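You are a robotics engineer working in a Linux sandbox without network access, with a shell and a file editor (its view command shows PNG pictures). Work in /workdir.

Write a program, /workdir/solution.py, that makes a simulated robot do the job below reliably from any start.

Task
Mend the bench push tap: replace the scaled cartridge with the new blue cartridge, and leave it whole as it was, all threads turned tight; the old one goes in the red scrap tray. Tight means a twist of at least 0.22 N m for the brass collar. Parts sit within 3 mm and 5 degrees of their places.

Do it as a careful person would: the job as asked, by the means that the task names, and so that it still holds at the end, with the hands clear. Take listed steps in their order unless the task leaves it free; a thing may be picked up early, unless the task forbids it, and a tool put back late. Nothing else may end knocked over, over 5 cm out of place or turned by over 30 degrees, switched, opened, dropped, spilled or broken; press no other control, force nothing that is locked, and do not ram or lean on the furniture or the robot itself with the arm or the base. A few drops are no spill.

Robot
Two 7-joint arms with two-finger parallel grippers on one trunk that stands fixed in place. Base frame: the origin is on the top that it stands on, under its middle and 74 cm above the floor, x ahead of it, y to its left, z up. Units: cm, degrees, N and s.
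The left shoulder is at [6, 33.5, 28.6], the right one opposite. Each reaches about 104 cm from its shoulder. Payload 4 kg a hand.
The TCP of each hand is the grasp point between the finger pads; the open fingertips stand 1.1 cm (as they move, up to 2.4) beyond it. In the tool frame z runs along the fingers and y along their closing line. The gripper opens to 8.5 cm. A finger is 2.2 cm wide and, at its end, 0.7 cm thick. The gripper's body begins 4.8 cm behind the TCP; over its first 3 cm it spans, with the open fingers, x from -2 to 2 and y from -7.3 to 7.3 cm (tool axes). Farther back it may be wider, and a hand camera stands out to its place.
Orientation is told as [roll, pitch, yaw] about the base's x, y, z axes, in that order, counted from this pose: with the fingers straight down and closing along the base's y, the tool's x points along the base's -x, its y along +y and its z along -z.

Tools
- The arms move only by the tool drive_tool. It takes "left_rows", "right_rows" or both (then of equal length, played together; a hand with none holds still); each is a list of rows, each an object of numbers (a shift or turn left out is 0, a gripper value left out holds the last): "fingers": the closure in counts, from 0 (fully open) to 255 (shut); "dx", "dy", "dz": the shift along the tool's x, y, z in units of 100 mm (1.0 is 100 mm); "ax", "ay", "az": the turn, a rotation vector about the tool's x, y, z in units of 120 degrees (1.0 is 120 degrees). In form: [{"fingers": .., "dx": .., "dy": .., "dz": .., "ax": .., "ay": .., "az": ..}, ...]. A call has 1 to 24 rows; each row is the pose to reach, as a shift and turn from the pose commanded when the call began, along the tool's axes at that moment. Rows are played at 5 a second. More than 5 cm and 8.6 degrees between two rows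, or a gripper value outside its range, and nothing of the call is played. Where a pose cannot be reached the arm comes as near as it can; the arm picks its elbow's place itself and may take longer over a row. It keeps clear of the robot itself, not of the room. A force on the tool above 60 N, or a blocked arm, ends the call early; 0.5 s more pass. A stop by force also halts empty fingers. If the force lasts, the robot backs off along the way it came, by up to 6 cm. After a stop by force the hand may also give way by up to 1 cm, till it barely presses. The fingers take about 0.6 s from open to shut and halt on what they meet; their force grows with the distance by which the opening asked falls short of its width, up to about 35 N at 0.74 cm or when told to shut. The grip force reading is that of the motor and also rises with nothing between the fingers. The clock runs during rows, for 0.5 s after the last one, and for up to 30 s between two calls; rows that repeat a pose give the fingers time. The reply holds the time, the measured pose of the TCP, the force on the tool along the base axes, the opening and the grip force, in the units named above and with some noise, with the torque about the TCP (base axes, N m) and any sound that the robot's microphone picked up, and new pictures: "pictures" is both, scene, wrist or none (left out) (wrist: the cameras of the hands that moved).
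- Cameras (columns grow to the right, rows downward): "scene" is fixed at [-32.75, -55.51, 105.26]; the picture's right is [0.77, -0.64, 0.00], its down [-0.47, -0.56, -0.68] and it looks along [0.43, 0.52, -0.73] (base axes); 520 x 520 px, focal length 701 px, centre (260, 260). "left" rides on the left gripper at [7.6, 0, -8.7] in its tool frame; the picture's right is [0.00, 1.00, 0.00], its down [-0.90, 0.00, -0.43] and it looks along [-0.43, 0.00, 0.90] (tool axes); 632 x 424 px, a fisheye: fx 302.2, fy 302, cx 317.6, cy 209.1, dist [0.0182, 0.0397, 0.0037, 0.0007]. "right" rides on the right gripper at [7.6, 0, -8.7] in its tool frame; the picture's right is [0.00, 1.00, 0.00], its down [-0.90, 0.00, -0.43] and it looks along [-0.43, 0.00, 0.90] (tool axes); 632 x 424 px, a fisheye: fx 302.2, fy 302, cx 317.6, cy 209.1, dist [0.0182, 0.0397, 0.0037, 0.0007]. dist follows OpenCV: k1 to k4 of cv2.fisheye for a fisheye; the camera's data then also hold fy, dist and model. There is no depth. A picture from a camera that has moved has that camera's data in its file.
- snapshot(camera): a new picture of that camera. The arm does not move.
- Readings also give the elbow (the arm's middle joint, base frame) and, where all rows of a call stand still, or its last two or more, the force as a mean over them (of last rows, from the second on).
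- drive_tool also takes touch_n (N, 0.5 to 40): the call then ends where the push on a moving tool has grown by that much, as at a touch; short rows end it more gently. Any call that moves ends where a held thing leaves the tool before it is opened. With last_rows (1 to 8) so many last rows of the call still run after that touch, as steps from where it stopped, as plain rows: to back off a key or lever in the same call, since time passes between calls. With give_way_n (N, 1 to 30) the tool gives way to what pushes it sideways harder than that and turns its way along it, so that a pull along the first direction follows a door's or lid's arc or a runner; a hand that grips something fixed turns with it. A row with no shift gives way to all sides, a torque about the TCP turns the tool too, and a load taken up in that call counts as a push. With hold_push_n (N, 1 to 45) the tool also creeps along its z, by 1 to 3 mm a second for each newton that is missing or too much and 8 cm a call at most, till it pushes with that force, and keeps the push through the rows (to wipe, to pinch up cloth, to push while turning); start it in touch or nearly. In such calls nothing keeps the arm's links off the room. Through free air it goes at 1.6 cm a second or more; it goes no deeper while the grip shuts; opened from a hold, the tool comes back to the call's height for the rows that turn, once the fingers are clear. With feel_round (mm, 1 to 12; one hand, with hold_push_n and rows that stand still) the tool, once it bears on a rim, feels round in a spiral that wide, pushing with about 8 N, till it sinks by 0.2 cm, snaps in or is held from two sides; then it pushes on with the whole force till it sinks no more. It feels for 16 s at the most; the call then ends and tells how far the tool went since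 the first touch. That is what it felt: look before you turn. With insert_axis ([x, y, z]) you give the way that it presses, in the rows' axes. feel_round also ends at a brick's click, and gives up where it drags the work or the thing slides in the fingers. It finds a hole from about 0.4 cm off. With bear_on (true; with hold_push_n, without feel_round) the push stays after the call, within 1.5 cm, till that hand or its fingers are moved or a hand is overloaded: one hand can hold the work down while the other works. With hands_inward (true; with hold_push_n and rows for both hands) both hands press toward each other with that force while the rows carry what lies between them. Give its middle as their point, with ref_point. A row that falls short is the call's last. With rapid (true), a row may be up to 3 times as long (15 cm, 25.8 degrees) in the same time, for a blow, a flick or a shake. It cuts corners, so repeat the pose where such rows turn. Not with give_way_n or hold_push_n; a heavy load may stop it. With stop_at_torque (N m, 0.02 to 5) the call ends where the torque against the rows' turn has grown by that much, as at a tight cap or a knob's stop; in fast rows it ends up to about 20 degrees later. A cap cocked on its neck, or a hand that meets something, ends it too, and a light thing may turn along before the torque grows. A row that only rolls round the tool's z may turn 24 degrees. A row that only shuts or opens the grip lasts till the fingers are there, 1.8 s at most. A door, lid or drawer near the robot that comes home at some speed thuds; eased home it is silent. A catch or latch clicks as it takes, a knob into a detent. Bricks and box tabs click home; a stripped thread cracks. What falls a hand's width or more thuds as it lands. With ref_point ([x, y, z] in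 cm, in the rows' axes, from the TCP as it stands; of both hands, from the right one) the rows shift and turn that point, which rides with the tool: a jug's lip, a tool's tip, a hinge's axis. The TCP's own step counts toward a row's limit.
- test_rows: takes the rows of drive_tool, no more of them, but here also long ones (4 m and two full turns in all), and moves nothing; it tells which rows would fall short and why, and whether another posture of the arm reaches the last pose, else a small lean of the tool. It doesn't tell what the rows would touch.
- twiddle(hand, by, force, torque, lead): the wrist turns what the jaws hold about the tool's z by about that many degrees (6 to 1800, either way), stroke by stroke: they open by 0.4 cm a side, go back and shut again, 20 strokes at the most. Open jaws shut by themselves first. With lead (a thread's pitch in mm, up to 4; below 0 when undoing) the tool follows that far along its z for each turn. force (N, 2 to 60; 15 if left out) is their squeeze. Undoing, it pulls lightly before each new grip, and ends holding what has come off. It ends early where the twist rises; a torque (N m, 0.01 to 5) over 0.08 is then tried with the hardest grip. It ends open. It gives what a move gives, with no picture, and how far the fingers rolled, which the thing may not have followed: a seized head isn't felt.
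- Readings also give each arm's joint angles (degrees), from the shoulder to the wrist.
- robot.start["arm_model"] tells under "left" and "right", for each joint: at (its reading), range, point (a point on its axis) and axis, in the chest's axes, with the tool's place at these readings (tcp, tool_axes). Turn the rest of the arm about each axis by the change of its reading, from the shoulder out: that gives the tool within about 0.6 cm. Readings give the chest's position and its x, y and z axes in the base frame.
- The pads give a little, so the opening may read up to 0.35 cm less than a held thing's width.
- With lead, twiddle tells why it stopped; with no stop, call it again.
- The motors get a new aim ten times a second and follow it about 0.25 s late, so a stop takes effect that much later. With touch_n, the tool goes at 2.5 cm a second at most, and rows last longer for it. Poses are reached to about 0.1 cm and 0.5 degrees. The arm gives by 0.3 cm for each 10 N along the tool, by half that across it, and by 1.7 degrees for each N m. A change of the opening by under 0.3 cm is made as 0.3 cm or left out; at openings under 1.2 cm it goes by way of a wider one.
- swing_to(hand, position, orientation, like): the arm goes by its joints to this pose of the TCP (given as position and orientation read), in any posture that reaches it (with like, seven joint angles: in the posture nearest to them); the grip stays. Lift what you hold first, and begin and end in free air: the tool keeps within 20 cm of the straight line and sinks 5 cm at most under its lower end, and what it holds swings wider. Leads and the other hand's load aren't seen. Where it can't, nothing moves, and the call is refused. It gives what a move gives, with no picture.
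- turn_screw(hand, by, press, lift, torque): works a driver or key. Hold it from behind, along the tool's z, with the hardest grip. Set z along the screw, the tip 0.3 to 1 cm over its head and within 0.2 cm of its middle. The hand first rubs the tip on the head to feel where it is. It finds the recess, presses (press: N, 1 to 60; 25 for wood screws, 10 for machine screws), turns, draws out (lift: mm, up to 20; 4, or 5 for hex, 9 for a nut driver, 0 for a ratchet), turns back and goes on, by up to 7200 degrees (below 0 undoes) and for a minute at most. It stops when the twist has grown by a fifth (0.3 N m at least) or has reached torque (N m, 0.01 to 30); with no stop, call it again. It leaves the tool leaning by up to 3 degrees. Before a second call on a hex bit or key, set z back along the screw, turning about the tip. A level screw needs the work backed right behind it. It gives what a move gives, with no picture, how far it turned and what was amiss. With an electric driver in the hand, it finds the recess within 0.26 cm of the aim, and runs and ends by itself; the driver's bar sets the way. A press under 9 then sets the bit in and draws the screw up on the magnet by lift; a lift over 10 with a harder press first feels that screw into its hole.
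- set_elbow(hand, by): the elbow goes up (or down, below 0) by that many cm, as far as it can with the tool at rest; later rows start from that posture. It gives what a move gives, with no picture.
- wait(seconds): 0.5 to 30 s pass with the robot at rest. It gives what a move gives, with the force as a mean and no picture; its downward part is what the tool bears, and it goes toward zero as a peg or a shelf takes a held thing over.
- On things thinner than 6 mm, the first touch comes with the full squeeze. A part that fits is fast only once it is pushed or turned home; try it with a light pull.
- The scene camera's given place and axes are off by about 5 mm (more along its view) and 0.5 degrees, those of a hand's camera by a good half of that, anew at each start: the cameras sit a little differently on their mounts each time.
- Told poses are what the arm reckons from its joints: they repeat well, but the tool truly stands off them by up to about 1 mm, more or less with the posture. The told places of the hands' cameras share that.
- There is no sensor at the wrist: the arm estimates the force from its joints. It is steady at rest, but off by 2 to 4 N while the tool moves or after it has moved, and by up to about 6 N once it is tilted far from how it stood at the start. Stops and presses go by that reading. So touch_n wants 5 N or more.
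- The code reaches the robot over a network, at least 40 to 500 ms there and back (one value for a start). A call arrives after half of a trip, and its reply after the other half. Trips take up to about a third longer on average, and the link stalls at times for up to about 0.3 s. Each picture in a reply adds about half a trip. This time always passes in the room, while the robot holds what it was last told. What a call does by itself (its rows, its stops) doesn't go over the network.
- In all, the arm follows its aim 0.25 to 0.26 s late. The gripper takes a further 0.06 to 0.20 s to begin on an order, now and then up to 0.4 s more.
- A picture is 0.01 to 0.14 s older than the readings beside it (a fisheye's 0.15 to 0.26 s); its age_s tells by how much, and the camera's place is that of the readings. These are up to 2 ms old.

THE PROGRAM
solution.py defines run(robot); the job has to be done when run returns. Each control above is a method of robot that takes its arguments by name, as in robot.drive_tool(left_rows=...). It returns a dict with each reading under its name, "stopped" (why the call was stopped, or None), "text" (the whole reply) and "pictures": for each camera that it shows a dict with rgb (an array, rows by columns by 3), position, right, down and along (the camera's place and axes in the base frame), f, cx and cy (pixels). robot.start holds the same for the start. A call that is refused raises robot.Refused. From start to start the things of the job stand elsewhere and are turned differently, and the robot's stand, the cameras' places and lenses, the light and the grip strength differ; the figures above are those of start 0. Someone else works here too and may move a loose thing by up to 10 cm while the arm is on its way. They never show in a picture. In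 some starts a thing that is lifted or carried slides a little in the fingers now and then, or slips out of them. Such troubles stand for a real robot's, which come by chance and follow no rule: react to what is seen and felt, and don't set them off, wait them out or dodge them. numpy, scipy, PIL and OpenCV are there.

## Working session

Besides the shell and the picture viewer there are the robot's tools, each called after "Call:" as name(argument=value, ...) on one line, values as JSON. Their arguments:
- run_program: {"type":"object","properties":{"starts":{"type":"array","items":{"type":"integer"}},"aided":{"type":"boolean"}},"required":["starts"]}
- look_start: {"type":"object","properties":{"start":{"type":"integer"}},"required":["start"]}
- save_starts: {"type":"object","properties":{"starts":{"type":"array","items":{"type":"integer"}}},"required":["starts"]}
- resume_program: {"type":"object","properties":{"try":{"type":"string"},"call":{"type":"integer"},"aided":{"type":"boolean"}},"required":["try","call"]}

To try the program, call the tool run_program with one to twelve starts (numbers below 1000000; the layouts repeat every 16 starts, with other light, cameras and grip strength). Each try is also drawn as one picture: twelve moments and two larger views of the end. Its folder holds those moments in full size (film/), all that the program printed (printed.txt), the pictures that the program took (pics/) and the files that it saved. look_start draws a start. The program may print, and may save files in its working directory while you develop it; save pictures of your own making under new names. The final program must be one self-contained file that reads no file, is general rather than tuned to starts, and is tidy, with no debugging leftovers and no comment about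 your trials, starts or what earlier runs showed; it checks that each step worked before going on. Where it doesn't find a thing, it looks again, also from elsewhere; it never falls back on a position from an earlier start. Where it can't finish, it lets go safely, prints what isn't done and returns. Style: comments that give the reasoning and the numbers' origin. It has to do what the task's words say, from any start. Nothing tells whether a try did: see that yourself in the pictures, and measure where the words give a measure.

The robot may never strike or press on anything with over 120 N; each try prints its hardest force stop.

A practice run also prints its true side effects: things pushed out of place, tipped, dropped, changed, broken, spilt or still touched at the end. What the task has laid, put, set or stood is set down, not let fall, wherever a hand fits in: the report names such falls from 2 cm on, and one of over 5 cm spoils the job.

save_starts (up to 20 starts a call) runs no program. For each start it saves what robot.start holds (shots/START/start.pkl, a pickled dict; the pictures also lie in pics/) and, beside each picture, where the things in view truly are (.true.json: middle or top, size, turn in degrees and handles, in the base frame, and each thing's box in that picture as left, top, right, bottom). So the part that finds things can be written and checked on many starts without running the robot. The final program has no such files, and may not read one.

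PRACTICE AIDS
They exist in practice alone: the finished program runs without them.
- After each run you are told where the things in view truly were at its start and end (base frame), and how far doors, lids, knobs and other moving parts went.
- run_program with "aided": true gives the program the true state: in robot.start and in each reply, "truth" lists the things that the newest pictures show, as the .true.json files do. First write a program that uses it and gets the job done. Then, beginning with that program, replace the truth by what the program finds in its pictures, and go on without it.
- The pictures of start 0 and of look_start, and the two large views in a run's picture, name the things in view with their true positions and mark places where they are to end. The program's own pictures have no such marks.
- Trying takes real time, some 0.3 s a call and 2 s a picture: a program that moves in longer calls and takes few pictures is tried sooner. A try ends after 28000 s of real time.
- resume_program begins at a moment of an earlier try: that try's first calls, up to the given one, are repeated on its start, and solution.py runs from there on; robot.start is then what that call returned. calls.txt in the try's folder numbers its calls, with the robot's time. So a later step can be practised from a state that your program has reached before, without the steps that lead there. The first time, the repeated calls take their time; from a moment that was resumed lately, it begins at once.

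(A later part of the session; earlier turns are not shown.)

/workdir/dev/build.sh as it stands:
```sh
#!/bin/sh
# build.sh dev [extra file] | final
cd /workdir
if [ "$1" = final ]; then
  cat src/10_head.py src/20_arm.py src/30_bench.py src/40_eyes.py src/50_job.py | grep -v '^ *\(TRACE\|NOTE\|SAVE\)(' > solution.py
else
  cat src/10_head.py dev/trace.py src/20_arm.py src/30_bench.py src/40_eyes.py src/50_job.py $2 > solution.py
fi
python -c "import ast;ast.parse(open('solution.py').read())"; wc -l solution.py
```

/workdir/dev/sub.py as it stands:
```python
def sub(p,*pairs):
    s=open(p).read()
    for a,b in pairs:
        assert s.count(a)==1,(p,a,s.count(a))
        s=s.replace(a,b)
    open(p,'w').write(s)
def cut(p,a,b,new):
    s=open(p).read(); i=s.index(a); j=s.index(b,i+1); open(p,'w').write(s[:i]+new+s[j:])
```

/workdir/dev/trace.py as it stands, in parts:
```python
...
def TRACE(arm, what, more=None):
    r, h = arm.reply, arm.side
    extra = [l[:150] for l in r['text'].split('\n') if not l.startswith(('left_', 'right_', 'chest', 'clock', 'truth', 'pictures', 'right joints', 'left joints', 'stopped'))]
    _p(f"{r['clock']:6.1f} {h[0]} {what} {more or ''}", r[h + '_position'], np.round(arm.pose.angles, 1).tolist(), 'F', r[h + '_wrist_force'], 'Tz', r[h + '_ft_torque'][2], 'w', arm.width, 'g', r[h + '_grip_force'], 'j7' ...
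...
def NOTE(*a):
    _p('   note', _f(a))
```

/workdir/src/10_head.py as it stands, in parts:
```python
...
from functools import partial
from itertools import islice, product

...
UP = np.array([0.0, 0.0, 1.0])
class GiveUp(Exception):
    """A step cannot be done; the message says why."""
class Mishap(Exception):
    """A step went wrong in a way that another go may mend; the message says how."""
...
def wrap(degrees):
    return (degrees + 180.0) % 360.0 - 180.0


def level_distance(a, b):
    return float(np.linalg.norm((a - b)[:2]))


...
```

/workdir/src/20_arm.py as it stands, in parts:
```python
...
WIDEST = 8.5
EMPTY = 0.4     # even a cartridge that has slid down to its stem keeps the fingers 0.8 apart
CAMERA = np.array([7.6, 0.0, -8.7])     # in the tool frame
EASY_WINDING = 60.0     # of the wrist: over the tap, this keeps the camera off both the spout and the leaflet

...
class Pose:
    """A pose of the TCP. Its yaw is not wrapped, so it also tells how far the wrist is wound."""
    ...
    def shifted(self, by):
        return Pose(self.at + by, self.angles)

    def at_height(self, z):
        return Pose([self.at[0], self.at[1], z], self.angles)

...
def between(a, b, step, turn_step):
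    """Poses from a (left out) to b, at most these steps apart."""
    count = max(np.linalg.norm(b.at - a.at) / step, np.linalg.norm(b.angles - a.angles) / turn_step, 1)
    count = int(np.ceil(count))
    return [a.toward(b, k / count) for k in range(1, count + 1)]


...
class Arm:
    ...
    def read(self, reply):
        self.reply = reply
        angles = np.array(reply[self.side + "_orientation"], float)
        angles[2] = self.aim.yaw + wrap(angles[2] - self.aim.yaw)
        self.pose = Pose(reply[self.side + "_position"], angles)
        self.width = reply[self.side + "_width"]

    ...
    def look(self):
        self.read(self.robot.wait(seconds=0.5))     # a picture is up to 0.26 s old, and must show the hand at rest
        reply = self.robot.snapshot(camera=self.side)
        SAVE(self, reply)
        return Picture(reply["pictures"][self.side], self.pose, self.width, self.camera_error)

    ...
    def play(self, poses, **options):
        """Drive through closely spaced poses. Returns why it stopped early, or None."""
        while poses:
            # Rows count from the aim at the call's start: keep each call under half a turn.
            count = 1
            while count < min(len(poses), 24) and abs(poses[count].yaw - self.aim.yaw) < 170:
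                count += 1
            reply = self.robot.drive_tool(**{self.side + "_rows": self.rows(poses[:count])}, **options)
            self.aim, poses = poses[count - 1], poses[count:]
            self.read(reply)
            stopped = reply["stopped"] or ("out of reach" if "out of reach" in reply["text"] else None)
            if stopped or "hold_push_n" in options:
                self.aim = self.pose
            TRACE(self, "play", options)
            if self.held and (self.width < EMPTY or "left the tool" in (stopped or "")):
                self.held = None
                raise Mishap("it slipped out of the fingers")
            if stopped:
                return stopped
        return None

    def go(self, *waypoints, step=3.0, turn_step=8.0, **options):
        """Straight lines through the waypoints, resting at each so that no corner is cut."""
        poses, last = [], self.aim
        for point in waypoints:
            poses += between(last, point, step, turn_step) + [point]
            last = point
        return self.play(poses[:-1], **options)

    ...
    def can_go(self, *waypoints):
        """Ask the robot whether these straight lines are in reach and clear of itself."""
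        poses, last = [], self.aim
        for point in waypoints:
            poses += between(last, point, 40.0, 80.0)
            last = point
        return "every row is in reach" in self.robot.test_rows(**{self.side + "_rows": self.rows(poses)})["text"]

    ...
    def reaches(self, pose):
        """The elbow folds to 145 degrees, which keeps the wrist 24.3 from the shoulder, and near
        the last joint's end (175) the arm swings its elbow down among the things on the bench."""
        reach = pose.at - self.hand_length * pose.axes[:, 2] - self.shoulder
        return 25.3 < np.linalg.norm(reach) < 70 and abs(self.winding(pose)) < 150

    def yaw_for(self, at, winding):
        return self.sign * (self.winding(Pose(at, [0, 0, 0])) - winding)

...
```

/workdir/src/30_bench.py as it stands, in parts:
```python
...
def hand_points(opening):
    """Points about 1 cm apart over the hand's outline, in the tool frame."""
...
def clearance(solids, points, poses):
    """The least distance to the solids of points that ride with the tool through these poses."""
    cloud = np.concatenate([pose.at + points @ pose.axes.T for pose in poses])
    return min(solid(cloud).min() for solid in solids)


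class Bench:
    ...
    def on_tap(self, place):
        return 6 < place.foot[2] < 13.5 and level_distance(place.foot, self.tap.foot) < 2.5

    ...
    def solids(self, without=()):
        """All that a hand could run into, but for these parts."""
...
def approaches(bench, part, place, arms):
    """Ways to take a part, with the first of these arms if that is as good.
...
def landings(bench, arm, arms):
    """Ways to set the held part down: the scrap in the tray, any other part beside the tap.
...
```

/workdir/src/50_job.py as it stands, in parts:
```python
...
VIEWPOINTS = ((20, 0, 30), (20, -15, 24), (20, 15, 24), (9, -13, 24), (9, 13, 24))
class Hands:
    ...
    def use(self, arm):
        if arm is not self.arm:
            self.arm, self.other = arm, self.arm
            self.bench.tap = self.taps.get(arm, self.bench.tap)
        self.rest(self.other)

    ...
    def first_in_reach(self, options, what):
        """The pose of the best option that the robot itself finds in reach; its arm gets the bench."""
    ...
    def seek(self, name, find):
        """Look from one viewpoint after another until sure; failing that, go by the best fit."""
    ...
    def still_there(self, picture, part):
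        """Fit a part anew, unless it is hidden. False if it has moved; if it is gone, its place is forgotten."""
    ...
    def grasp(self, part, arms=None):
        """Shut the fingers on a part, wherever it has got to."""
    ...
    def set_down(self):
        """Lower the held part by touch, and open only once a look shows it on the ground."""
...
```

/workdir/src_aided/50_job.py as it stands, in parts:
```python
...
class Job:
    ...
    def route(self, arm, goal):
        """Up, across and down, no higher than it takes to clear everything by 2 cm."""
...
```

```bash
cd /workdir && cat src/50_job.py
```

```text
# --------------------------------------------------------------------------- handling the parts

# From the first the whole work area shows; the others look behind the tap and into its corners.
VIEWPOINTS = ((20, 0, 30), (20, -15, 24), (20, 15, 24), (9, -13, 24), (9, 13, 24))


class Hands:
    """Looks for parts, takes them and puts them down. One arm works while the other waits aside."""

    def __init__(self, robot):
        self.bench = Bench()
        self.arm, self.other = Arm(robot, "right"), Arm(robot, "left")
        self.taps = {}  # the tap as each arm reckons it: the two differ by up to 0.2 cm

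    @property
    def arms(self):
        return [self.arm, self.other]

    @staticmethod
    def rest(arm):
        """High and off to the arm's own side, where the other arm never comes."""
        at = np.array([32.0, arm.sign * 52.0, 45.0])
        if np.linalg.norm(arm.aim.at - at) > 1:
            arm.go(arm.aim.at_height(max(arm.aim.at[2], 32.0)), Pose(at, [0, 0, arm.yaw_for(at, 100)]), step=4.0)

    def use(self, arm):
        if arm is not self.arm:
            self.arm, self.other = arm, self.arm
            self.bench.tap = self.taps.get(arm, self.bench.tap)
        self.rest(self.other)

    def travel(self, goal):
        stopped = self.arm.go(*route(self.bench, self.arm, goal))
        if stopped:
            raise Mishap(f"the arm did not arrive ({stopped})")

    def first_in_reach(self, options, what):
        """The pose of the best option that the robot itself finds in reach; its arm gets the bench."""
        for _, arm, pose in islice(options, 40):
            self.use(arm)
            if arm.can_go(*route(self.bench, arm, pose.shifted(RISE * UP)), pose):
                NOTE(what, arm.side, pose.at, pose.angles)
                return pose
        raise GiveUp(f"there is no way to {what}")

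    # ---- looking

    def viewpoints(self):
        for winding, at in product((115, -65), VIEWPOINTS):
            pose = Pose(at, [0, 0, self.arm.yaw_for(at, winding)])
            if (clearance(self.bench.solids(), hand_points(WIDEST), [pose]) > 2.0 and self.arm.reaches(pose)
                    and self.arm.can_go(*route(self.bench, self.arm, pose))):
                yield pose

    def seek(self, name, find):
        """Look from one viewpoint after another until sure; failing that, go by the best fit."""
        fits = []
        for pose in self.viewpoints():
            self.travel(pose)
            fits.append(find(self.arm.look()))
            NOTE("seek", name, fits[-1])
            if fits[-1][0] > SURE:
                break
        agreement, place = best_of(fits)
        if agreement < FAINT:
            raise GiveUp(f"the {name} was not found")
        return place

    def find_missing(self):
        """Nothing is planned while a thing's place is unknown."""
        bench = self.bench
        if bench.tray is None:
            bench.tray = self.seek("red scrap tray", Picture.find_tray)
        for part in (NEW, OLD, COLLAR, CAP):
            if part not in bench.places and part is not self.arm.held:
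                bench.places[part] = self.seek(part.name, lambda picture: picture.search(part, bench))

    def still_there(self, picture, part):
        """Fit a part anew, unless it is hidden. False if it has moved; if it is gone, its place is forgotten."""
        bench, was = self.bench, self.bench.places[part]
        solids = bench.solids([part])
        if picture.shows(part_points(part, was), solids).mean() < 0.2:
            return True
        fit = picture.refine(part, was, 1.5, solids)
        if fit[0] < SURE:
            elsewhere = picture.search(part, bench)
            if elsewhere[0] > max(fit[0] + 0.1, SEEN):  # a near tie goes to the known place
                fit = elsewhere
        NOTE("still", part.name, fit)
        if fit[0] < FAINT:
            del bench.places[part]
            return False
        bench.places[part] = fit[1]
        return not was.differs(fit[1])

    def neighbours_still_there(self, picture, but):
        """The same for the loose things that are near the hand and in plain view."""
        bench, arm = self.bench, self.arm
        load, tray, still = part_solids(arm.held, arm.load) if arm.held else [], bench.tray, True
        NOTE("tray shows", picture.shows(tray_outline(tray, picture.eye).points, load).mean())
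        if level_distance(tray.foot, arm.pose.at) < 15 and picture.shows(tray_outline(tray, picture.eye).points, load).mean() > 0.7:
            agreement, seen = picture.match(tray_outline, tray, sideways(2.5) + [turn(25 * UP)], load, reach=0.8)
            NOTE("tray", agreement, seen)
            bench.tray = seen if agreement > SURE else None
            still = agreement > SURE and not tray.differs(seen)
        for part, place in list(bench.places.items()):
            if (part is not but and not bench.on_tap(place) and level_distance(place.foot, arm.pose.at) < 15
                    and picture.shows(part_points(part, place), bench.solids([part]) + load).mean() > 0.9):
                still &= self.still_there(picture, part)
        return still

    def follow_load(self):
        """Look how the held part sits in the fingers now. Returns the picture."""
        arm = self.arm
        picture = arm.look()
        agreement, place = picture.in_hand(arm.held, arm.taken.in_base(arm.pose), self.bench.solids())
        if agreement > FAINT:
            arm.grip = centred(place.in_tool(arm.pose))
        NOTE("load", agreement, arm.grip, arm.load)
        return picture

    def load_height(self):
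        """Of the held part's foot, as a fresh look shows it."""
        self.follow_load()
        return self.arm.load.foot[2]

    # ---- taking and putting down

    def grasp(self, part, arms=None):
        """Shut the fingers on a part, wherever it has got to."""
        bench = self.bench
        for attempt in range(8):
            self.find_missing()
            place = bench.places[part]
            pose = self.first_in_reach(approaches(bench, part, place, arms or self.arms), f"take the {part.name}")
            arm, grip = self.arm, place.in_tool(pose)
            arm.fingers(part.opening)
            self.travel(pose.shifted(RISE * UP))
            picture = arm.look()
            if self.still_there(picture, part) and (attempt >= 2 or self.neighbours_still_there(picture, part)):
                pose = pose_for(grip, bench.places[part], pose.yaw)
                arm.settle(pose.shifted(RISE * UP))
                if not arm.feel(pose) and self.still_there(arm.look(), part) and arm.grasp(part):
                    arm.taken = arm.grip = centred(bench.places.pop(part).in_tool(arm.pose))
                    bench.phantoms.clear()
                    return
                if arm.width < EMPTY:
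                    del bench.places[part]
                arm.fingers(part.opening)
                arm.go(pose.shifted(RISE * UP))
            if part not in bench.places:
                bench.phantoms.append(place)
        raise GiveUp(f"the {part.name} could not be gripped")

    def lift(self):
        """Straight up: slowly while a snap lets go, then clear of the tap or of the part's neighbours."""
        arm = self.arm
        if arm.go(arm.aim.shifted(1.5 * UP), step=0.4):
            raise GiveUp(f"the {arm.held.name} is stuck")
        arm.go(arm.aim.shifted((RISE - 1.5) * UP), step=1.5)
        self.follow_load()

    def let_go(self, place):
        """Leave the held part at that place, rise, and return the picture from there."""
        arm, part = self.arm, self.arm.held
        self.bench.places[part] = place
        arm.fingers(part.opening)
        arm.go(arm.aim.shifted(RISE * UP))
        return arm.look()

    def set_down(self):
        """Lower the held part by touch, and open only once a look shows it on the ground."""
        arm, part, bench = self.arm, self.arm.held, self.bench
        for attempt in range(5):
            self.find_missing()
            pose = self.first_in_reach(landings(bench, arm, self.arms), f"set the {part.name} down")
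            place = arm.grip.in_base(pose)
            self.travel(pose.shifted(RISE * UP))
            picture = self.follow_load()
            if attempt < 2 and not self.neighbours_still_there(picture, part):
                continue
            pose = pose_for(arm.grip, place, pose.yaw)
            arm.go(pose.shifted(2.5 * UP))
            arm.feel(pose.shifted(-0.8 * UP), 6.0)
            # Each further go trusts the touch more: the part may have slid farther than the look tells.
            if self.load_height() < place.foot[2] + 0.8 + 0.5 * attempt:
                picture = self.let_go(bench.put_to_rest(part, arm.load))
                self.still_there(picture, part)
                return picture
            arm.go(pose.shifted(RISE * UP))
        raise GiveUp(f"the {part.name} could not be set down")

    def lower_onto_tap(self, home, newtons):
        """Line the held part up over the tap and push it down until its foot is at that height."""
        arm, bench = self.arm, self.bench
        yaw = arm.yaw_for(bench.tap.foot, EASY_WINDING)
        top = max([NECK_TOP] + [place.point(part.height)[2] for part, place in bench.places.items() if bench.on_tap(place)])

        def pose_at(height):
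            return pose_for(arm.grip, Place(bench.tap.foot + height * UP, UP), yaw)

        for _ in range(3):
            # It may have slid down by 2 cm on the way, unseen.
            self.travel(pose_at(top + 2.5))
            self.follow_load()
            arm.settle(pose_at(top + 1.0))
            arm.feel(pose_at(home - 0.6), newtons)
            snapped = arm.heard("snap")
            if self.load_height() < home + 0.4:
                return snapped
            arm.play([arm.aim] * 3, hold_push_n=newtons, feel_round=3.0, insert_axis=(-arm.aim.axes[2]).tolist())
            snapped = arm.heard("snap")
            if self.load_height() < home + 0.4:
                return snapped
            arm.go(pose_at(top + 2.5), step=1.0)
        raise Mishap("it does not go onto the tap")

    def leave_on_tap(self, home):
        """Let go, and see that the part stays at that height, within the 3 mm that the task allows."""
        part = self.arm.held
        picture = self.let_go(Place(self.bench.tap.foot + home * UP, UP))
        agreement, place = picture.on_tap(part, self.bench)
        NOTE("left on tap", part.name, agreement, place)
        if agreement < SEEN or abs(place.foot[2] - home) > 0.35:
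            raise Mishap("it does not sit where it should")


# ------------------------------------------------------------------------------------- the job

STROKE = 150.0      # of the wrist, about its easy winding
SEAT_TWIST = 0.45   # twice the 0.22 N m asked, as the arm's estimate wanders by 0.2
# For calibrating: the wrist's winding, and where the cap's dot is to be in the tool frame.
DOT_VIEWS = ((-55, (0, 0, 13)), (-55, (0, 0, 3)), (30, (0, 0, 3)), (30, (6, -5, 5)),
             (115, (0, 0, 3)), (115, (6, 5, 5)), (115, (0, 0, 15)))


class Job(Hands):
    """The steps of the repair. Each can be begun again, from wherever its part has got to."""

    def survey(self):
        """Find everything, and calibrate each camera on the tap, which is its own arm's target too."""
        bench = self.bench
        self.use(self.arm)
        bench.tap = self.seek("tap", Picture.find_tap)
        agreement, leaflet = self.arm.look().find_leaflet()
        bench.leaflet = leaflet if agreement > SURE else None
        for arm in self.arms:
            self.use(arm)
            dot, pictures = bench.seat(CAP).point(CAP.height), []
            for winding, in_tool in DOT_VIEWS:
                pose = Pose(dot, [0, 0, arm.yaw_for(dot, winding)])
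                self.travel(pose.shifted(-pose.axes @ in_tool))
                pictures.append(arm.look())
            arm.camera_error, dot = mounting_error(pictures, dot)
            # The plate looks the same from both ends; only the spout, seen from all sides, tells.
            both_ways = [Place(dot * [1, 1, 0], way * bench.tap.axis) for way in (1, -1)]
            bench.tap = self.taps[arm] = max(both_ways, key=lambda tap: sum(
                picture.match(tap_outline, tap, [turn(5 * UP)], reach=0.8)[0] for picture in pictures))
            NOTE("calibrated", arm.camera_error, bench.tap, bench.leaflet)
        bench.places.update({part: bench.seat(part) for part in (CAP, COLLAR, OLD)})
        self.find_missing()

    # ---- the collar's thread

    def stroke(self, by, press=0.0, **options):
        """Grip the collar anew and turn it by that many degrees, below 0 to do it up.

        Returns how far the hand turned, and whether it was stopped. The grip is always at the
        seat's height, so it gets deeper as the collar climbs."""
        arm, tap = self.arm, self.bench.tap
        first = arm.yaw_for(tap.foot, EASY_WINDING) - np.sign(by) * STROKE / 2
        start = pose_for(grip_for(COLLAR, 0), self.bench.seat(COLLAR), first)
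        arm.fingers(COLLAR.grip_width + 1.2)
        arm.go(start, turn_step=22.0 if abs(arm.aim.angles[:2]).max() < 1 else 8.0)
        if not arm.grasp(COLLAR):
            raise Mishap("the fingers missed it")
        pressed = start.shifted(-press * UP)
        stopped = arm.go(*[pressed] * (press > 0), pressed.turned(by, PITCH * by / 360), **options)
        if press:
            arm.go(arm.aim.shifted(press * UP))
        return abs(arm.pose.yaw - first), bool(stopped)

    def comes_free(self):
        """Pull 0.5 cm, about 12 N on the arm's spring, and see whether the hand follows."""
        arm = self.arm
        start, height = arm.aim, arm.pose.at[2]
        arm.go(start.shifted(0.5 * UP), start.shifted(0.5 * UP))
        free = arm.pose.at[2] - height > 0.25
        arm.go(start)
        return free

    def unscrew(self):
        for _ in range(14):
            if self.comes_free():
                return
            self.stroke(STROKE, turn_step=15.0)
            free = Place(self.bench.seat(COLLAR).foot + PITCH * THREAD / 360 * UP, UP)
            self.arm.taken = self.arm.grip = centred(free.in_tool(self.arm.pose))
        raise GiveUp("the brass collar does not come off")

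    def screw_tight(self):
        """Turn until the twist rises at the thread's end, and then on until the pads slip.

        The joints' friction can fake a rise, so an earlier one counts only if it keeps coming. The
        slip is what makes sure of the 0.22 N m: it takes 0.4 to 0.7, which the thread bears."""
        # The thread takes within a turn under 0.2 cm of press, about 6 N.
        for _ in range(3):
            turned, _ = self.stroke(-STROKE, press=0.2, turn_step=10.0, stop_at_torque=SEAT_TWIST)
            if not self.comes_free():
                break
        else:
            raise Mishap("its thread does not take")
        stops = 0
        while not (stops and turned > THREAD - 10):
            if stops > 4:
                raise Mishap("it jams before its seat")
            if turned > THREAD + 3 * STROKE:
                print("The brass collar is turned home, but its twist was not felt to rise.")
                return
            # Slowly in the stroke that may meet the seat: the stop comes a quarter of a second late.
            pace = 5.0 if turned + STROKE > THREAD - 10 else 15.0
            more, stopped = self.stroke(-STROKE, turn_step=pace, stop_at_torque=SEAT_TWIST)
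            turned, stops = turned + more, stops + 1 if stopped else 0
            NOTE("turned", turned, stopped)
        self.stroke(-30.0, turn_step=3.0)

    # ---- the steps

    def take(self, part, arms=None):
        self.grasp(part, arms)
        if part is COLLAR and self.bench.on_tap(self.arm.load):
            self.unscrew()
        self.lift()

    def put_aside(self, part):
        self.take(part)
        self.set_down()

    def scrap(self, part):
        bench = self.bench
        self.find_missing()
        over_tray = bench.tray.foot + 8 * UP
        self.take(part, [arm for arm in self.arms if arm.reaches(Pose(over_tray, [0, 0, arm.yaw_for(over_tray, EASY_WINDING)]))])
        self.neighbours_still_there(self.set_down(), part)
        self.find_missing()
        if not bench.in_tray(bench.places[part].point(part.height / 2)):
            raise Mishap("it is not in the tray")

    def take_upright(self, part):
        """A part that does not stand on the bench, squarely and the right way up, is first put so."""
        for _ in range(5):
            self.find_missing()
            if self.bench.places[part].tilt < 10 and not self.bench.on_tap(self.bench.places[part]):
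                self.take(part)
                if landing_tilt(part, self.arm.grip) == 0:
                    return
                self.set_down()
            else:
                self.put_aside(part)
        raise GiveUp(f"the {part.name} could not be stood up")

    def fit_cartridge(self, part):
        self.take_upright(part)
        self.lower_onto_tap(part.seat_z, 15.0)
        self.leave_on_tap(part.seat_z)

    def fit_collar(self, part):
        self.take_upright(part)
        entry = part.seat_z + PITCH * THREAD / 360
        self.lower_onto_tap(entry, 6.0)
        # The carrying grip may lean or have slid, so the turning begins with a new one.
        self.leave_on_tap(entry)
        self.grasp(part, [self.arm])
        self.screw_tight()
        self.leave_on_tap(part.seat_z)

    def fit_cap(self, part):
        self.take_upright(part)
        if not self.lower_onto_tap(part.seat_z, 25.0):
            self.arm.feel(self.arm.aim.shifted(-1.5 * UP), 38.0)
        self.leave_on_tap(part.seat_z)

    def persist(self, step, part):
        for attempt in range(5):
            try:
                if attempt:
                    self.start_afresh(part)
                return step(part)
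            except Mishap as how:
                print(f"The {part.name}: {how}.")
                NOTE("MISHAP", how)
        raise GiveUp(f"the {part.name} kept going wrong")

    def start_afresh(self, part):
        """Empty the hand, and forget where the part is, so that it is looked for."""
        if not self.arm.held:
            self.arm.fingers(part.opening)
        elif self.bench.on_tap(self.arm.load) and self.arm.load.foot[2] < NECK_TOP:
            self.let_go(self.arm.load)
        else:
            self.set_down()
        self.bench.places.pop(part, None)

    def stand_down(self):
        """Leave nothing in the hands, and the hands clear."""
        if self.arm.held:
            try:
                self.start_afresh(self.arm.held)
            except (GiveUp, Mishap, self.arm.robot.Refused):
                self.arm.held = None
                self.arm.feel(self.arm.aim.at_height(2.5), 6.0)
                self.arm.fingers(WIDEST)
        for arm in self.arms:
            self.rest(arm)


def run(robot):
    job = Job(robot)
    steps = [("take the chrome cap off", job.put_aside, CAP),
             ("unscrew the brass collar", job.put_aside, COLLAR),
             ("put the scaled cartridge in the tray", job.scrap, OLD),
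             ("fit the blue cartridge", job.fit_cartridge, NEW),
             ("screw the brass collar tight", job.fit_collar, COLLAR),
             ("press the chrome cap on", job.fit_cap, CAP)]
    try:
        job.survey()
        while steps:
            job.persist(*steps[0][1:])
            del steps[0]
        print("The tap is mended.")
    except (GiveUp, Mishap, robot.Refused) as why:
        print(f"Stopped: {why}. Not done: {'; '.join(step[0] for step in steps)}.")
    job.stand_down()
```

```bash
cd /workdir && cat solution.py | head -40; cat dev/trace.py; ls runs | tail -20; cat dev/story.py dev/low.py
```

```text
import numpy as np
def run(robot):
    for side,sg in (("left",1),("right",-1)):
        z=robot.start[side+'_position'][2]
        n=int((45-z)/3)+1
        r=robot.drive_tool(**{side+'_rows':[{'dz':-(45-z)/10*(k+1)/n} for k in range(n)]})
        t0=r['clock']; j0=np.round(r[side+'_joint angles']).tolist()
        try:
            r=robot.swing_to(hand=side,position=[32,52*sg,45],orientation=[0,0,sg*115.4],like=[-35,0,0,80,0,100,100])
        except robot.Refused as e:
            print(side,'refused',e); continue
        print(side,j0,'->',np.round(r[side+'_joint angles']).tolist(),r[side+'_position'],r[side+'_orientation'],round(r['clock']-t0,1),r['stopped'])


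import pickle as _pickle, sys as _sys
_LOG = open('log.txt', 'w', buffering=1)
def _p(*a): print(*a, file=_LOG)
_SHOTS = [0]
def _truth(r):
    return {t['name'].split()[0]: (t['centre'], t['tilt']) for t in r.get('truth') or [] if t['name'] in ('brass collar', 'scaled cartridge', 'blue cartridge', 'chrome push cap')}
def TRACE(arm, what, more=None):
    r, h = arm.reply, arm.side
    extra = [l[:150] for l in r['text'].split('\n') if not l.startswith(('left_', 'right_', 'chest', 'clock', 'truth', 'pictures', 'right joints', 'left joints', 'stopped'))]
    _p(f"{r['clock']:6.1f} {h[0]} {what} {more or ''}", r[h + '_position'], np.round(arm.pose.angles, 1).tolist(), 'F', r[h + '_wrist_force'], 'Tz', r[h + '_ft_torque'][2], 'w', arm.width, 'g', r[h + '_grip_force'], 'j7', r[h + '_joint angles'][6], 'ez', r[h + '_elbow'][2], (r['stopped'] or '')[:70], extra or '')
def SAVE(arm, r):
    _SHOTS[0] += 1; tag = _sys._getframe(2).f_code.co_name
    _pickle.dump(dict(pic=r['pictures'][arm.side], at=arm.pose.at, angles=arm.pose.angles, side=arm.side, width=arm.width, tag=tag, held=arm.held and arm.held.name, truth=r.get('truth'), cal=arm.camera_error), open(f'v{_SHOTS[0]:03d}.pkl', 'wb'))
    _p(f'   shot {_SHOTS[0]} {tag}', _truth(r))
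def _f(x):
    if isinstance(x, tuple): return ' '.join(map(_f, x))
    if isinstance(x, Place): return f'<{np.round(x.foot, 2).tolist()} t{x.tilt:.0f} b{bearing_of(x.axis):.0f}>'
    if isinstance(x, (np.ndarray, float, np.floating)): return str(np.round(np.float64(x), 2).tolist())
    return str(x)
def NOTE(*a):
    _p('   note', _f(a))
022_start8
022_start9
023_start22
024_start32
024_start33
024_start34
024_start35
024_start36
024_start37
024_start38
024_start39
024_start40
024_start41
024_start42
024_start43
026_start14
026_start178
026_start34
026_start50
026_start66
import sys,re
for d in sys.argv[1:]:
    L=[l.strip() for l in open(d+'/log.txt')]; print('==',d); out=[]
    for i,l in enumerate(L):
        if l.startswith('note MISHAP'):
            # truth of the next shots, and the seeks that follow
            j=i+1; seeks=[]; tr=''
            while j<len(L) and not L[j].startswith(('note take','note MISHAP')):
                if L[j].startswith('note seek'): seeks.append(L[j][10:])
                if L[j].startswith('shot'): last=L[j]; tr=tr+L[j]
                j+=1
            name=next((x for x in reversed(L[:i]) if x.startswith('note take')),'note take the ? ?').split()[3]
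            m=re.findall(r"'%s': \((\[.*?\]), (\d+)\)"%name,tr)
            best=max(seeks,key=lambda s:float(re.search(r'(-?[\d.]+) (<|None)',s).group(1))) if seeks else ''
            k=j+1; n=1
            while k<len(L) and not L[k].startswith(('note load','note MISHAP')): n+=L[k].startswith('note take'); k+=1
            print('  ',l[12:34],'|',name,'true',m[-1] if m else None,'| views',len(seeks),best.split(' ',2)[-1],'| tries',n)
import sys,re,glob,collections
import numpy as np
sc=collections.defaultdict(list)
for d in sys.argv[1:]:
    held=None; cnt=0
    for l in open(d+'/log.txt'):
        m=re.match(r'\s+note take the (.*?) (left|right)',l)
        if m: held=m.group(1); cnt=0
        m=re.match(r'\s+note (still|seek|left on tap) (.*?) (-?[\d.]+) <\[(.*?), (.*?), (.*?)\] t(\d+)',l)
        if m:
            where='tap' if float(m.group(6))>5 else 'bench'
            sc[(m.group(1),m.group(2),where)].append((float(m.group(3)),d[-7:]))
        m=re.match(r'\s+note load (-?[\d.]+) <.*> <\[(.*?), (.*?), (.*?)\]',l)
        if m: sc[('load',held,'')].append((float(m.group(1)),d[-7:]))
for k in sorted(sc):
    v=sorted(sc[k]); print(k,len(v),'min',v[:2],'med',v[len(v)//2][0])
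```

```bash
cd /workdir && tail -45 runs/024_start42/log.txt | cut -c1-230; cat runs/024_start42/printed.txt | tail
```

```text
 867.3 l fingers 6.8 [15.79, -13.51, 3.3] [-0.1, -40.0, 221.0] F [-0.2, 0.1, 0.0] Tz -0.21 w 6.84 g 0.1 j7 -22.9 ez 49.79  
 868.5 l play  [15.76, -13.43, 10.82] [-0.1, -39.9, 221.0] F [-0.9, -0.2, -1.5] Tz -0.13 w 6.84 g 0.2 j7 -31.2 ez 55.39  
   note take the chrome cap left [15.05, -14.59, 3.5] [0.0, 0.0, 45.51]
 869.8 l fingers 6.8 [15.79, -13.46, 10.77] [-0.1, -40.0, 221.0] F [-0.8, -0.2, -1.5] Tz -0.13 w 6.84 g 0.2 j7 -31.1 ez 55.39  
 875.4 l play  [15.08, -14.51, 11.05] [0.1, -1.9, 53.1] F [0.3, 0.7, -2.5] Tz -0.03 w 6.84 g 0.1 j7 71.7 ez 60.11  
 876.6 l play  [14.98, -14.51, 11.01] [-0.1, 0.0, 45.5] F [-0.4, 0.5, -0.9] Tz -0.06 w 6.84 g 0.0 j7 80.0 ez 60.78  
   shot 88 grasp {'blue': ([19.0, -0.9, 10.6], 0), 'brass': ([19.0, -1.0, 10.7], 0), 'chrome': ([15.0, -14.2, 2.4], 90), 'scaled': ([15.0, 18.0, 3.6], 0)}
   note still chrome cap 0.6 <[13.15, -15.96, 2.4] t90 b41>
   note take the chrome cap left [15.9, -13.57, 3.25] [0.0, -40.0, 221.05]
 879.5 l fingers 6.8 [14.99, -14.51, 10.99] [-0.1, 0.0, 45.5] F [-0.4, 0.5, -0.8] Tz -0.05 w 6.84 g 0.1 j7 79.9 ez 60.78  
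 885.0 l play  [15.91, -13.56, 10.98] [-0.2, -38.6, 213.6] F [-0.6, -0.2, -1.2] Tz -0.16 w 6.84 g 0.2 j7 -30.6 ez 54.9  
 886.3 l play  [15.82, -13.53, 10.74] [-0.3, -40.2, 221.2] F [-0.6, 0.0, -0.4] Tz -0.11 w 6.84 g 0.1 j7 -31.3 ez 55.3  
   shot 89 grasp {'blue': ([19.0, -0.9, 10.6], 0), 'brass': ([19.0, -1.0, 10.7], 0), 'chrome': ([15.0, -14.2, 2.4], 90), 'scaled': ([15.0, 18.0, 3.6], 0)}
   note still chrome cap 0.33 <[13.12, -15.93, 2.4] t90 b41>
 897.8 l play  [15.84, -13.53, 10.76] [-0.3, -40.2, 221.2] F [-0.6, 0.0, -0.4] Tz -0.1 w 6.84 g 0.1 j7 -31.3 ez 55.3  
 901.5 l play {'touch_n': 8.0} [15.83, -13.47, 3.25] [-0.3, -40.2, 221.1] F [-0.8, 0.7, -0.7] Tz 0.01 w 6.84 g 0.0 j7 -22.8 ez 49.8  
   shot 90 grasp {'blue': ([19.0, -0.9, 10.6], 0), 'brass': ([19.0, -1.0, 10.7], 0), 'chrome': ([15.0, -14.2, 2.4], 90), 'scaled': ([15.0, 18.0, 3.6], 0)}
   note still chrome cap 0.2 <[14.75, -16.98, 2.4] t90 b62>
 914.6 l fingers 6.8 [15.83, -13.48, 3.25] [-0.3, -40.2, 221.1] F [-0.8, 0.6, -0.7] Tz 0.01 w 6.84 g 0.2 j7 -22.9 ez 49.8  
 916.1 l play  [15.87, -13.52, 10.69] [-0.2, -40.0, 221.2] F [-1.6, 0.2, -1.6] Tz -0.12 w 6.84 g 0.1 j7 -31.3 ez 55.43  
   note take the chrome cap left [15.93, -14.72, 3.5] [0.0, 0.0, 62.48]
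 917.4 l fingers 6.8 [15.83, -13.5, 10.71] [-0.2, -40.1, 221.2] F [-1.8, 0.2, -1.1] Tz -0.09 w 6.84 g 0.2 j7 -31.3 ez 55.39  
 922.9 l play  [15.87, -14.68, 11.08] [0.2, -0.2, 62.4] F [-1.0, 0.5, -0.7] Tz -0.03 w 6.84 g 0.1 j7 67.2 ez 59.9  
 923.8 l play  [15.87, -14.67, 11.04] [0.2, -0.2, 62.5] F [-1.0, 0.5, -0.9] Tz -0.04 w 6.84 g 0.1 j7 67.1 ez 59.8  
   shot 91 grasp {'blue': ([19.0, -0.9, 10.6], 0), 'brass': ([19.0, -1.0, 10.7], 0), 'chrome': ([15.0, -14.2, 2.4], 90), 'scaled': ([15.0, 18.0, 3.6], 0)}
   note still chrome cap 0.56 <[13.15, -15.96, 2.4] t90 b41>
   note take the chrome cap left [15.9, -13.57, 3.25] [0.0, -40.0, 221.05]
 926.6 l fingers 6.8 [15.87, -14.68, 11.05] [0.2, -0.2, 62.5] F [-1.0, 0.6, -0.8] Tz -0.04 w 6.84 g 0.1 j7 67.1 ez 59.8  
 932.1 l play  [15.96, -13.5, 11.01] [-0.2, -39.7, 221.3] F [-0.8, 0.0, -1.1] Tz -0.21 w 6.84 g 0.0 j7 -31.8 ez 55.51  
 933.0 l play  [15.82, -13.52, 10.72] [-0.2, -39.7, 221.2] F [-0.6, -0.2, -1.3] Tz -0.26 w 6.84 g 0.1 j7 -31.5 ez 55.29  
   shot 92 grasp {'blue': ([19.0, -0.9, 10.6], 0), 'brass': ([19.0, -1.0, 10.7], 0), 'chrome': ([15.0, -14.2, 2.4], 90), 'scaled': ([15.0, 18.0, 3.6], 0)}
   note still chrome cap 0.33 <[13.12, -15.93, 2.4] t90 b41>
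 945.3 l play  [15.86, -13.57, 10.76] [-0.2, -39.7, 221.2] F [-0.1, -0.6, -0.9] Tz -0.36 w 6.84 g 0.1 j7 -31.6 ez 55.39  
 949.0 l play {'touch_n': 8.0} [15.87, -13.48, 3.28] [-0.1, -39.7, 221.1] F [-0.6, 0.0, -0.5] Tz -0.13 w 6.84 g 0.0 j7 -23.1 ez 49.89  
   shot 93 grasp {'blue': ([19.0, -0.9, 10.6], 0), 'brass': ([19.0, -1.0, 10.7], 0), 'chrome': ([15.0, -14.2, 2.4], 90), 'scaled': ([15.0, 18.0, 3.6], 0)}
   note still chrome cap 0.19 <[12.79, -15.89, 2.4] t90 b37>
 958.9 l fingers  [15.87, -13.48, 3.19] [-0.1, -39.7, 221.1] F [-1.3, 0.0, -1.0] Tz -0.1 w 4.76 g 33.6 j7 -23.0 ez 49.91  
 960.4 l play  [15.82, -13.53, 4.72] [-0.1, -39.7, 221.1] F [-1.4, 0.3, -1.9] Tz -0.04 w 4.76 g 33.5 j7 -24.6 ez 51.0  
 961.8 l play  [15.86, -13.5, 10.79] [-0.1, -39.7, 221.1] F [-0.9, -0.4, -2.2] Tz -0.12 w 4.76 g 34.1 j7 -31.5 ez 55.49  
   shot 94 follow_load {'blue': ([19.0, -0.9, 10.6], 0), 'brass': ([19.0, -1.0, 10.7], 0), 'chrome': ([14.9, -14.2, 9.9], 90), 'scaled': ([15.0, 18.0, 3.6], 0)}
   note load 0.37 <[-2.55, -0.0, 3.07] t129 b-0> <[12.89, -16.08, 10.04] t91 b41>
 987.3 l play {'touch_n': 6.0} [15.88, -13.53, 3.19] [-0.1, -39.7, 221.1] F [-1.0, 0.6, 0.4] Tz -0.11 w 4.76 g 33.6 j7 -23.1 ez 49.91 stopped in row 17 (left hand): the force on the tool changed by as muc 
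 988.5 l fingers 8.5 [15.87, -13.53, 3.19] [-0.1, -39.7, 221.1] F [-1.2, 0.6, 0.1] Tz -0.13 w 8.53 g 0.1 j7 -23.1 ez 49.91  
 994.0 l play  [29.44, 41.29, 42.65] [0.5, -6.4, 133.0] F [0.1, 0.4, -1.6] Tz 0.02 w 8.53 g 0.1 j7 26.4 ez 66.69  
 995.3 l play  [32.12, 52.18, 44.71] [0.3, 0.4, 115.5] F [-0.6, -0.9, -1.2] Tz 0.04 w 8.53 g 0.0 j7 50.8 ez 61.31  
The brass collar: injected drop.
The chrome cap: injected drop.
Stopped: there is no way to set the chrome cap down. Not done: press the chrome cap on.
```

```bash
cd /workdir && tail -22 runs/024_start33/log.txt | cut -c1-260; grep -n -B6 -A3 "did not arrive" runs/024_start36/log.txt | cut -c1-260
```

```text
   note still blue cartridge 0.65 <[15.69, -22.96, 0.0] t0 b0>
   note tray shows 0.0
   note still brass collar 0.6 <[9.04, -14.06, 0.0] t0 b0>
 379.7 l play  [15.27, -22.61, 14.0] [-0.1, 10.1, 113.9] F [-1.0, -2.2, 0.7] Tz 0.14 w 3.84 g 0.1 j7 -21.9 ez 62.2  
 380.7 l play  [15.48, -22.74, 14.0] [-0.1, 10.1, 114.4] F [-2.6, -1.6, 0.8] Tz 0.05 w 3.84 g 0.2 j7 -22.1 ez 62.1  
 381.7 l play  [15.6, -22.71, 13.99] [-0.1, 10.1, 114.4] F [-1.9, -1.5, 0.8] Tz 0.11 w 3.84 g 0.0 j7 -22.0 ez 62.1  
 385.7 l play {'touch_n': 8.0} [15.55, -22.74, 6.49] [-0.1, 10.1, 114.4] F [1.0, 0.6, 1.6] Tz 0.18 w 3.84 g 0.1 j7 -23.6 ez 59.0  
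   shot 41 grasp {'blue': ([15.6, -22.9, 3.2], 0), 'brass': ([9.0, -14.1, 1.1], 0), 'chrome': ([19.0, -14.1, 2.6], 0), 'scaled': ([14.9, 17.9, 3.6], 0)}
   note still blue cartridge 0.44 <[15.69, -22.92, 0.0] t0 b0>
 388.9 l fingers  [15.55, -22.75, 6.54] [-0.1, 10.1, 114.4] F [1.0, 0.6, 2.0] Tz 0.2 w 1.81 g 39.9 j7 -23.6 ez 59.01  
 390.5 l play  [15.53, -22.74, 8.01] [-0.1, 10.2, 114.4] F [0.3, -1.3, -0.6] Tz -0.13 w 1.81 g 39.3 j7 -23.4 ez 59.8  
 392.2 l play  [15.58, -22.73, 14.07] [-0.1, 10.2, 114.5] F [-0.7, -0.7, 0.3] Tz 0.03 w 1.81 g 39.4 j7 -22.2 ez 62.08  
   shot 42 follow_load {'blue': ([15.6, -22.9, 10.6], 0), 'brass': ([9.0, -14.1, 1.1], 0), 'chrome': ([19.0, -14.1, 2.6], 0), 'scaled': ([14.9, 17.9, 3.6], 0)}
   note load 0.57 <[-1.04, 0.0, 6.5] t169 b-0> <[15.63, -22.82, 7.42] t1 b-72>
   note INJECT blue cartridge [15.59, -22.74, 19.97]
 398.0 l inject  [15.62, -22.74, 20.01] [0.1, 10.0, 114.4] F [0.5, -1.3, 0.1] Tz -0.04 w 0.0 g 32.2 j7 -20.9 ez 63.81  
   note MISHAP injected drop
 399.4 l fingers 3.8 [15.62, -22.74, 20.01] [0.1, 10.0, 114.4] F [0.5, -1.3, 0.1] Tz -0.02 w 3.79 g 0.0 j7 -20.9 ez 63.81  
 405.0 l play  [19.92, -0.0, 29.93] [0.0, -0.1, -2.4] F [-0.5, -0.4, -0.4] Tz 0.01 w 3.79 g 0.1 j7 109.6 ez 70.11  
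   shot 43 seek {'blue': ([13.9, -18.1, 1.5], 84), 'brass': ([9.0, -14.1, 1.1], 0), 'chrome': ([19.0, -14.1, 2.6], 0), 'scaled': ([14.9, 17.9, 3.6], 0)}
   note seek blue cartridge 0.64 <[15.07, -21.08, 1.22] t84 b110>
 413.4 l play  [31.91, 52.0, 44.91] [-0.2, 0.1, 115.6] F [-0.6, -0.5, 1.2] Tz -0.08 w 3.79 g 0.1 j7 101.7 ez 70.71  
330- 559.6 l play  [7.51, -10.31, 14.1] [0.4, 48.6, 212.9] F [-2.8, -0.8, -1.6] Tz 0.05 w 3.83 g 0.0 j7 -156.5 ez 53.2  
331-   shot 59 let_go {'blue': ([8.0, -10.0, 3.2], 0), 'brass': ([22.1, -23.1, 1.1], 0), 'chrome': ([18.9, -14.1, 2.6], 0), 'scaled': ([15.3, 17.8, 3.6], 0)}
332-   note still blue cartridge 0.74 <[8.08, -10.09, 0.0] t0 b0>
333-   note take the blue cartridge left [8.08, -10.09, 6.33] [0.0, 0.0, 92.57]
334- 566.2 l fingers 3.8 [7.51, -10.31, 14.1] [0.4, 48.7, 212.9] F [-2.8, -1.0, -1.8] Tz 0.07 w 3.83 g 0.1 j7 -156.6 ez 53.2  
335- 569.9 l play  [7.75, -10.21, 24.13] [0.0, 29.5, 165.7] F [-1.8, -1.1, -0.8] Tz 0.12 w 3.83 g 0.1 j7 -120.2 ez 67.1  ["left hand out of reach, approached as far as the arm can: row 13 (row 13: the arm would meet the robot's body; short by 0.1 cm and 10.0 d
336:   note MISHAP the arm did not arrive (out of reach)
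337- 570.9 l fingers 3.8 [7.74, -10.23, 24.12] [0.0, 29.5, 165.8] F [-2.0, -1.1, -0.7] Tz 0.11 w 3.83 g 0.0 j7 -120.2 ez 67.1  
338- 577.4 l play  [19.37, -0.44, 29.98] [0.1, 1.1, 5.1] F [0.0, 0.0, -1.5] Tz 0.18 w 3.83 g 0.0 j7 97.5 ez 69.72  
339- 578.9 l play  [19.91, -0.0, 30.03] [0.2, -0.1, -2.3] F [0.8, 0.2, 0.3] Tz -0.16 w 3.83 g 0.1 j7 104.7 ez 69.68  
```

```bash
cd /workdir && cp -r src /tmp/src_before_swing && cat > /tmp/e1.py <<'EOF'
exec(open('dev/sub.py').read())
sub('src/10_head.py', ("from itertools import islice, product", "from itertools import islice, product, tee"))
sub('src/20_arm.py',
 ("EASY_WINDING = 60.0 ", "ELBOW_UP = [-35, 0, 0, 80, 0, 100, 100]     # roughly, the joint angles of either arm at its rest\nEASY_WINDING = 60.0 "),
 ('''            if self.held and (self.width < EMPTY or "left the tool" in (stopped or "")):
                self.held = None
                raise Mishap("it slipped out of the fingers")
            if stopped:
                return stopped
        return None
''', '''            self.check_grip()
            if stopped:
                return stopped
        return None

    def check_grip(self):
        if self.held and (self.width < EMPTY or "left the tool" in (self.reply["stopped"] or "")):
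            self.held = None
            raise Mishap("it slipped out of the fingers")

    def swing(self, goal):
        """Go by the joints, into the posture with the elbow up. False if the robot finds no way."""
        try:
            reply = self.robot.swing_to(hand=self.side, position=goal.at.tolist(),
                                        orientation=wrap(goal.angles).tolist(), like=ELBOW_UP)
        except self.robot.Refused:
            return False
        self.aim = goal
        self.read(reply)
        if reply["stopped"]:
            self.aim = self.pose
        TRACE(self, "swing")
        self.check_grip()
        return True
'''),
 ("between(last, point, 40.0, 80.0)", "between(last, point, 12.0, 25.0)     # the longest route then fits in 24 rows"))
cut('src/50_job.py', "    @staticmethod\n    def rest(arm):", "    def use(self, arm):", '''    @staticmethod
    def rest(arm):
        """High and off to the arm's own side, where the other arm never comes.

        Straight lines let the elbow wander and may leave the wrist wound; a swing undoes both. It
        strays and may sink by 5 cm, so it begins well above the leaflet."""
        at = np.array([32.0, arm.sign * 52.0, 45.0])
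        goal = Pose(at, [0, 0, arm.yaw_for(at, 100)])
        if np.linalg.norm(arm.aim.at - at) > 1:
            arm.go(arm.aim.at_height(at[2]), step=4.0)
            if arm.pose.at[2] < 38 or not arm.swing(goal):
                arm.go(goal, step=4.0)
                arm.swing(goal)

''')
cut('src/50_job.py', "    def first_in_reach(self", "    def seek(self", '''    def first_in_reach(self, options):
        """The pose of the best option that the robot itself finds in reach; its arm gets the bench.

        If there is none, the arm's posture may be at fault, so all are asked again from its rest."""
        for same_options in tee(islice(options, 40)):
            for _, arm, pose in same_options:
                self.use(arm)
                if arm.can_go(*route(self.bench, arm, pose.shifted(RISE * UP)), pose):
                    NOTE("take the" if not arm.held else "set down", arm.side, pose.at, pose.angles)
                    return pose
            self.rest(self.arm)
        return None

    # ---- looking

    def viewpoints(self):
        arm = self.arm
        for winding, at in product((115, -65), VIEWPOINTS):
            pose = Pose(at, [0, 0, arm.yaw_for(at, winding)])
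            if clearance(self.bench.solids(), hand_points(WIDEST), [pose]) > 2.0 and arm.reaches(pose):
                for _ in range(2):
                    if arm.can_go(*route(self.bench, arm, pose)):
                        yield pose
                        break
                    self.rest(arm)

''')
sub('src/50_job.py',
 ('raise GiveUp(f"the {name} was not found")', 'raise Mishap(f"the {name} was not found")'),
 ('''    def still_there(self, picture, part):
        """Fit a part anew, unless it is hidden. False if it has moved; if it is gone, its place is forgotten."""''',
  '''    def still_there(self, picture, part, between_fingers=False):
        """Fit a part anew, unless it is hidden. False if it has moved; if it is gone, its place is forgotten."""'''),
 ('''        NOTE("still", part.name, fit)
''', '''        NOTE("still", part.name, fit)
        if between_fingers and fit[0] < SEEN:   # shutting them tells more than a faint fit does
            return True
'''),
 ('''            pose = self.first_in_reach(approaches(bench, part, place, arms or self.arms), f"take the {part.name}")
''', '''            NOTE("want", part.name, place)
            pose = self.first_in_reach(approaches(bench, part, place, arms or self.arms))
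            if pose is None:
                if not self.make_room(part):
                    bench.phantoms.append(bench.places.pop(part))
                continue
'''),
 ("self.still_there(arm.look(), part) and arm.grasp(part)", "self.still_there(arm.look(), part, True) and arm.grasp(part)"),
 ('''    def lift(self):''', '''    def make_room(self, part):
        """Move a loose neighbour away from a part that the hand cannot get at. False if there is none."""
        bench = self.bench
        distances = {other: level_distance(place.foot, bench.places[part].foot) for other, place in bench.places.items()}
        for other in sorted(distances, key=distances.get):
            place = bench.places[other]
            if 0 < distances[other] < 12 and not bench.on_tap(place) and approaches(bench, other, place, self.arms):
                NOTE("make room", other.name)
                self.grasp(other)
                self.lift()
                self.set_down()
                return True
        return False

    def lift(self):'''),
 ('''            pose = self.first_in_reach(landings(bench, arm, self.arms), f"set the {part.name} down")
''', '''            pose = self.first_in_reach(landings(bench, arm, self.arms))
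            if pose is None:
                break
'''),
 ('''        self.use(self.arm)
        bench.tap = self.seek''', '''        for arm in self.arms:
            self.rest(arm)
        bench.tap = self.seek'''),
 ('''        self.bench.places.pop(part, None)
''', '''        self.bench.places.pop(part, None)
        self.bench.phantoms.clear()
'''),
)
EOF
python /tmp/e1.py && grep -n "note take" dev/*.py | head; sed -n 1,60p dev/plan.py
```

```text
dev/low.py:7:        m=re.match(r'\s+note take the (.*?) (left|right)',l)
dev/story.py:8:            while j<len(L) and not L[j].startswith(('note take','note MISHAP')):
dev/story.py:12:            name=next((x for x in reversed(L[:i]) if x.startswith('note take')),'note take the ? ?').split()[3]
dev/story.py:16:            while k<len(L) and not L[k].startswith(('note load','note MISHAP')): n+=L[k].startswith('note take'); k+=1
exec(open('dev/off.py').read())
class R: start=pickle.load(open('shots/0/start.pkl','rb'))
ARMS=[Arm(R,'left'),Arm(R,'right')]
def bench(leaf,b):
    B=Bench(); B.tap=Place(np.array([19,-1,0.]),level(180.)); B.tray=Place(np.array([15,19,0.]),level(-87.)); B.leaflet=Place(np.array([*leaf,0.]),level(float(b))); return B
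def st(x,y,z=0.): return Place(np.array([x,y,z],float),UP)
def opts(o,n=5):
    o=list(islice(o,60)); print(len(o),[(round(c,1),a.side,p.at.round(1).tolist(),p.angles.round().tolist(),round(a.winding(p))) for c,a,p in o[:n]])
```

```bash
cd /workdir && cat > /tmp/e2.py <<'EOF'
exec(open('dev/sub.py').read())
sub('src/50_job.py',
 ("def grasp(self, part, arms=None):", "def grasp(self, part, arms=None, may_make_room=True):"),
 ("if not self.make_room(part):", "if not (may_make_room and self.make_room(part)):"),
 ("self.grasp(other)", "self.grasp(other, may_make_room=False)"),
 ('NOTE("take the" if not arm.held else "set down", arm.side', 'NOTE("chosen" if not arm.held else "set down", arm.side'))
sub('dev/low.py', (r"note take the (.*?) (left|right)", r"note want (.*?) <"))
s=open('dev/story.py').read().replace("'note take the ? ?').split()[3]","'note want ? ?').split()[2]").replace('note take','note want'); open('dev/story.py','w').write(s)
EOF
python /tmp/e2.py && dev/build.sh dev dev/inject.py
```

```text
1457 solution.py
```

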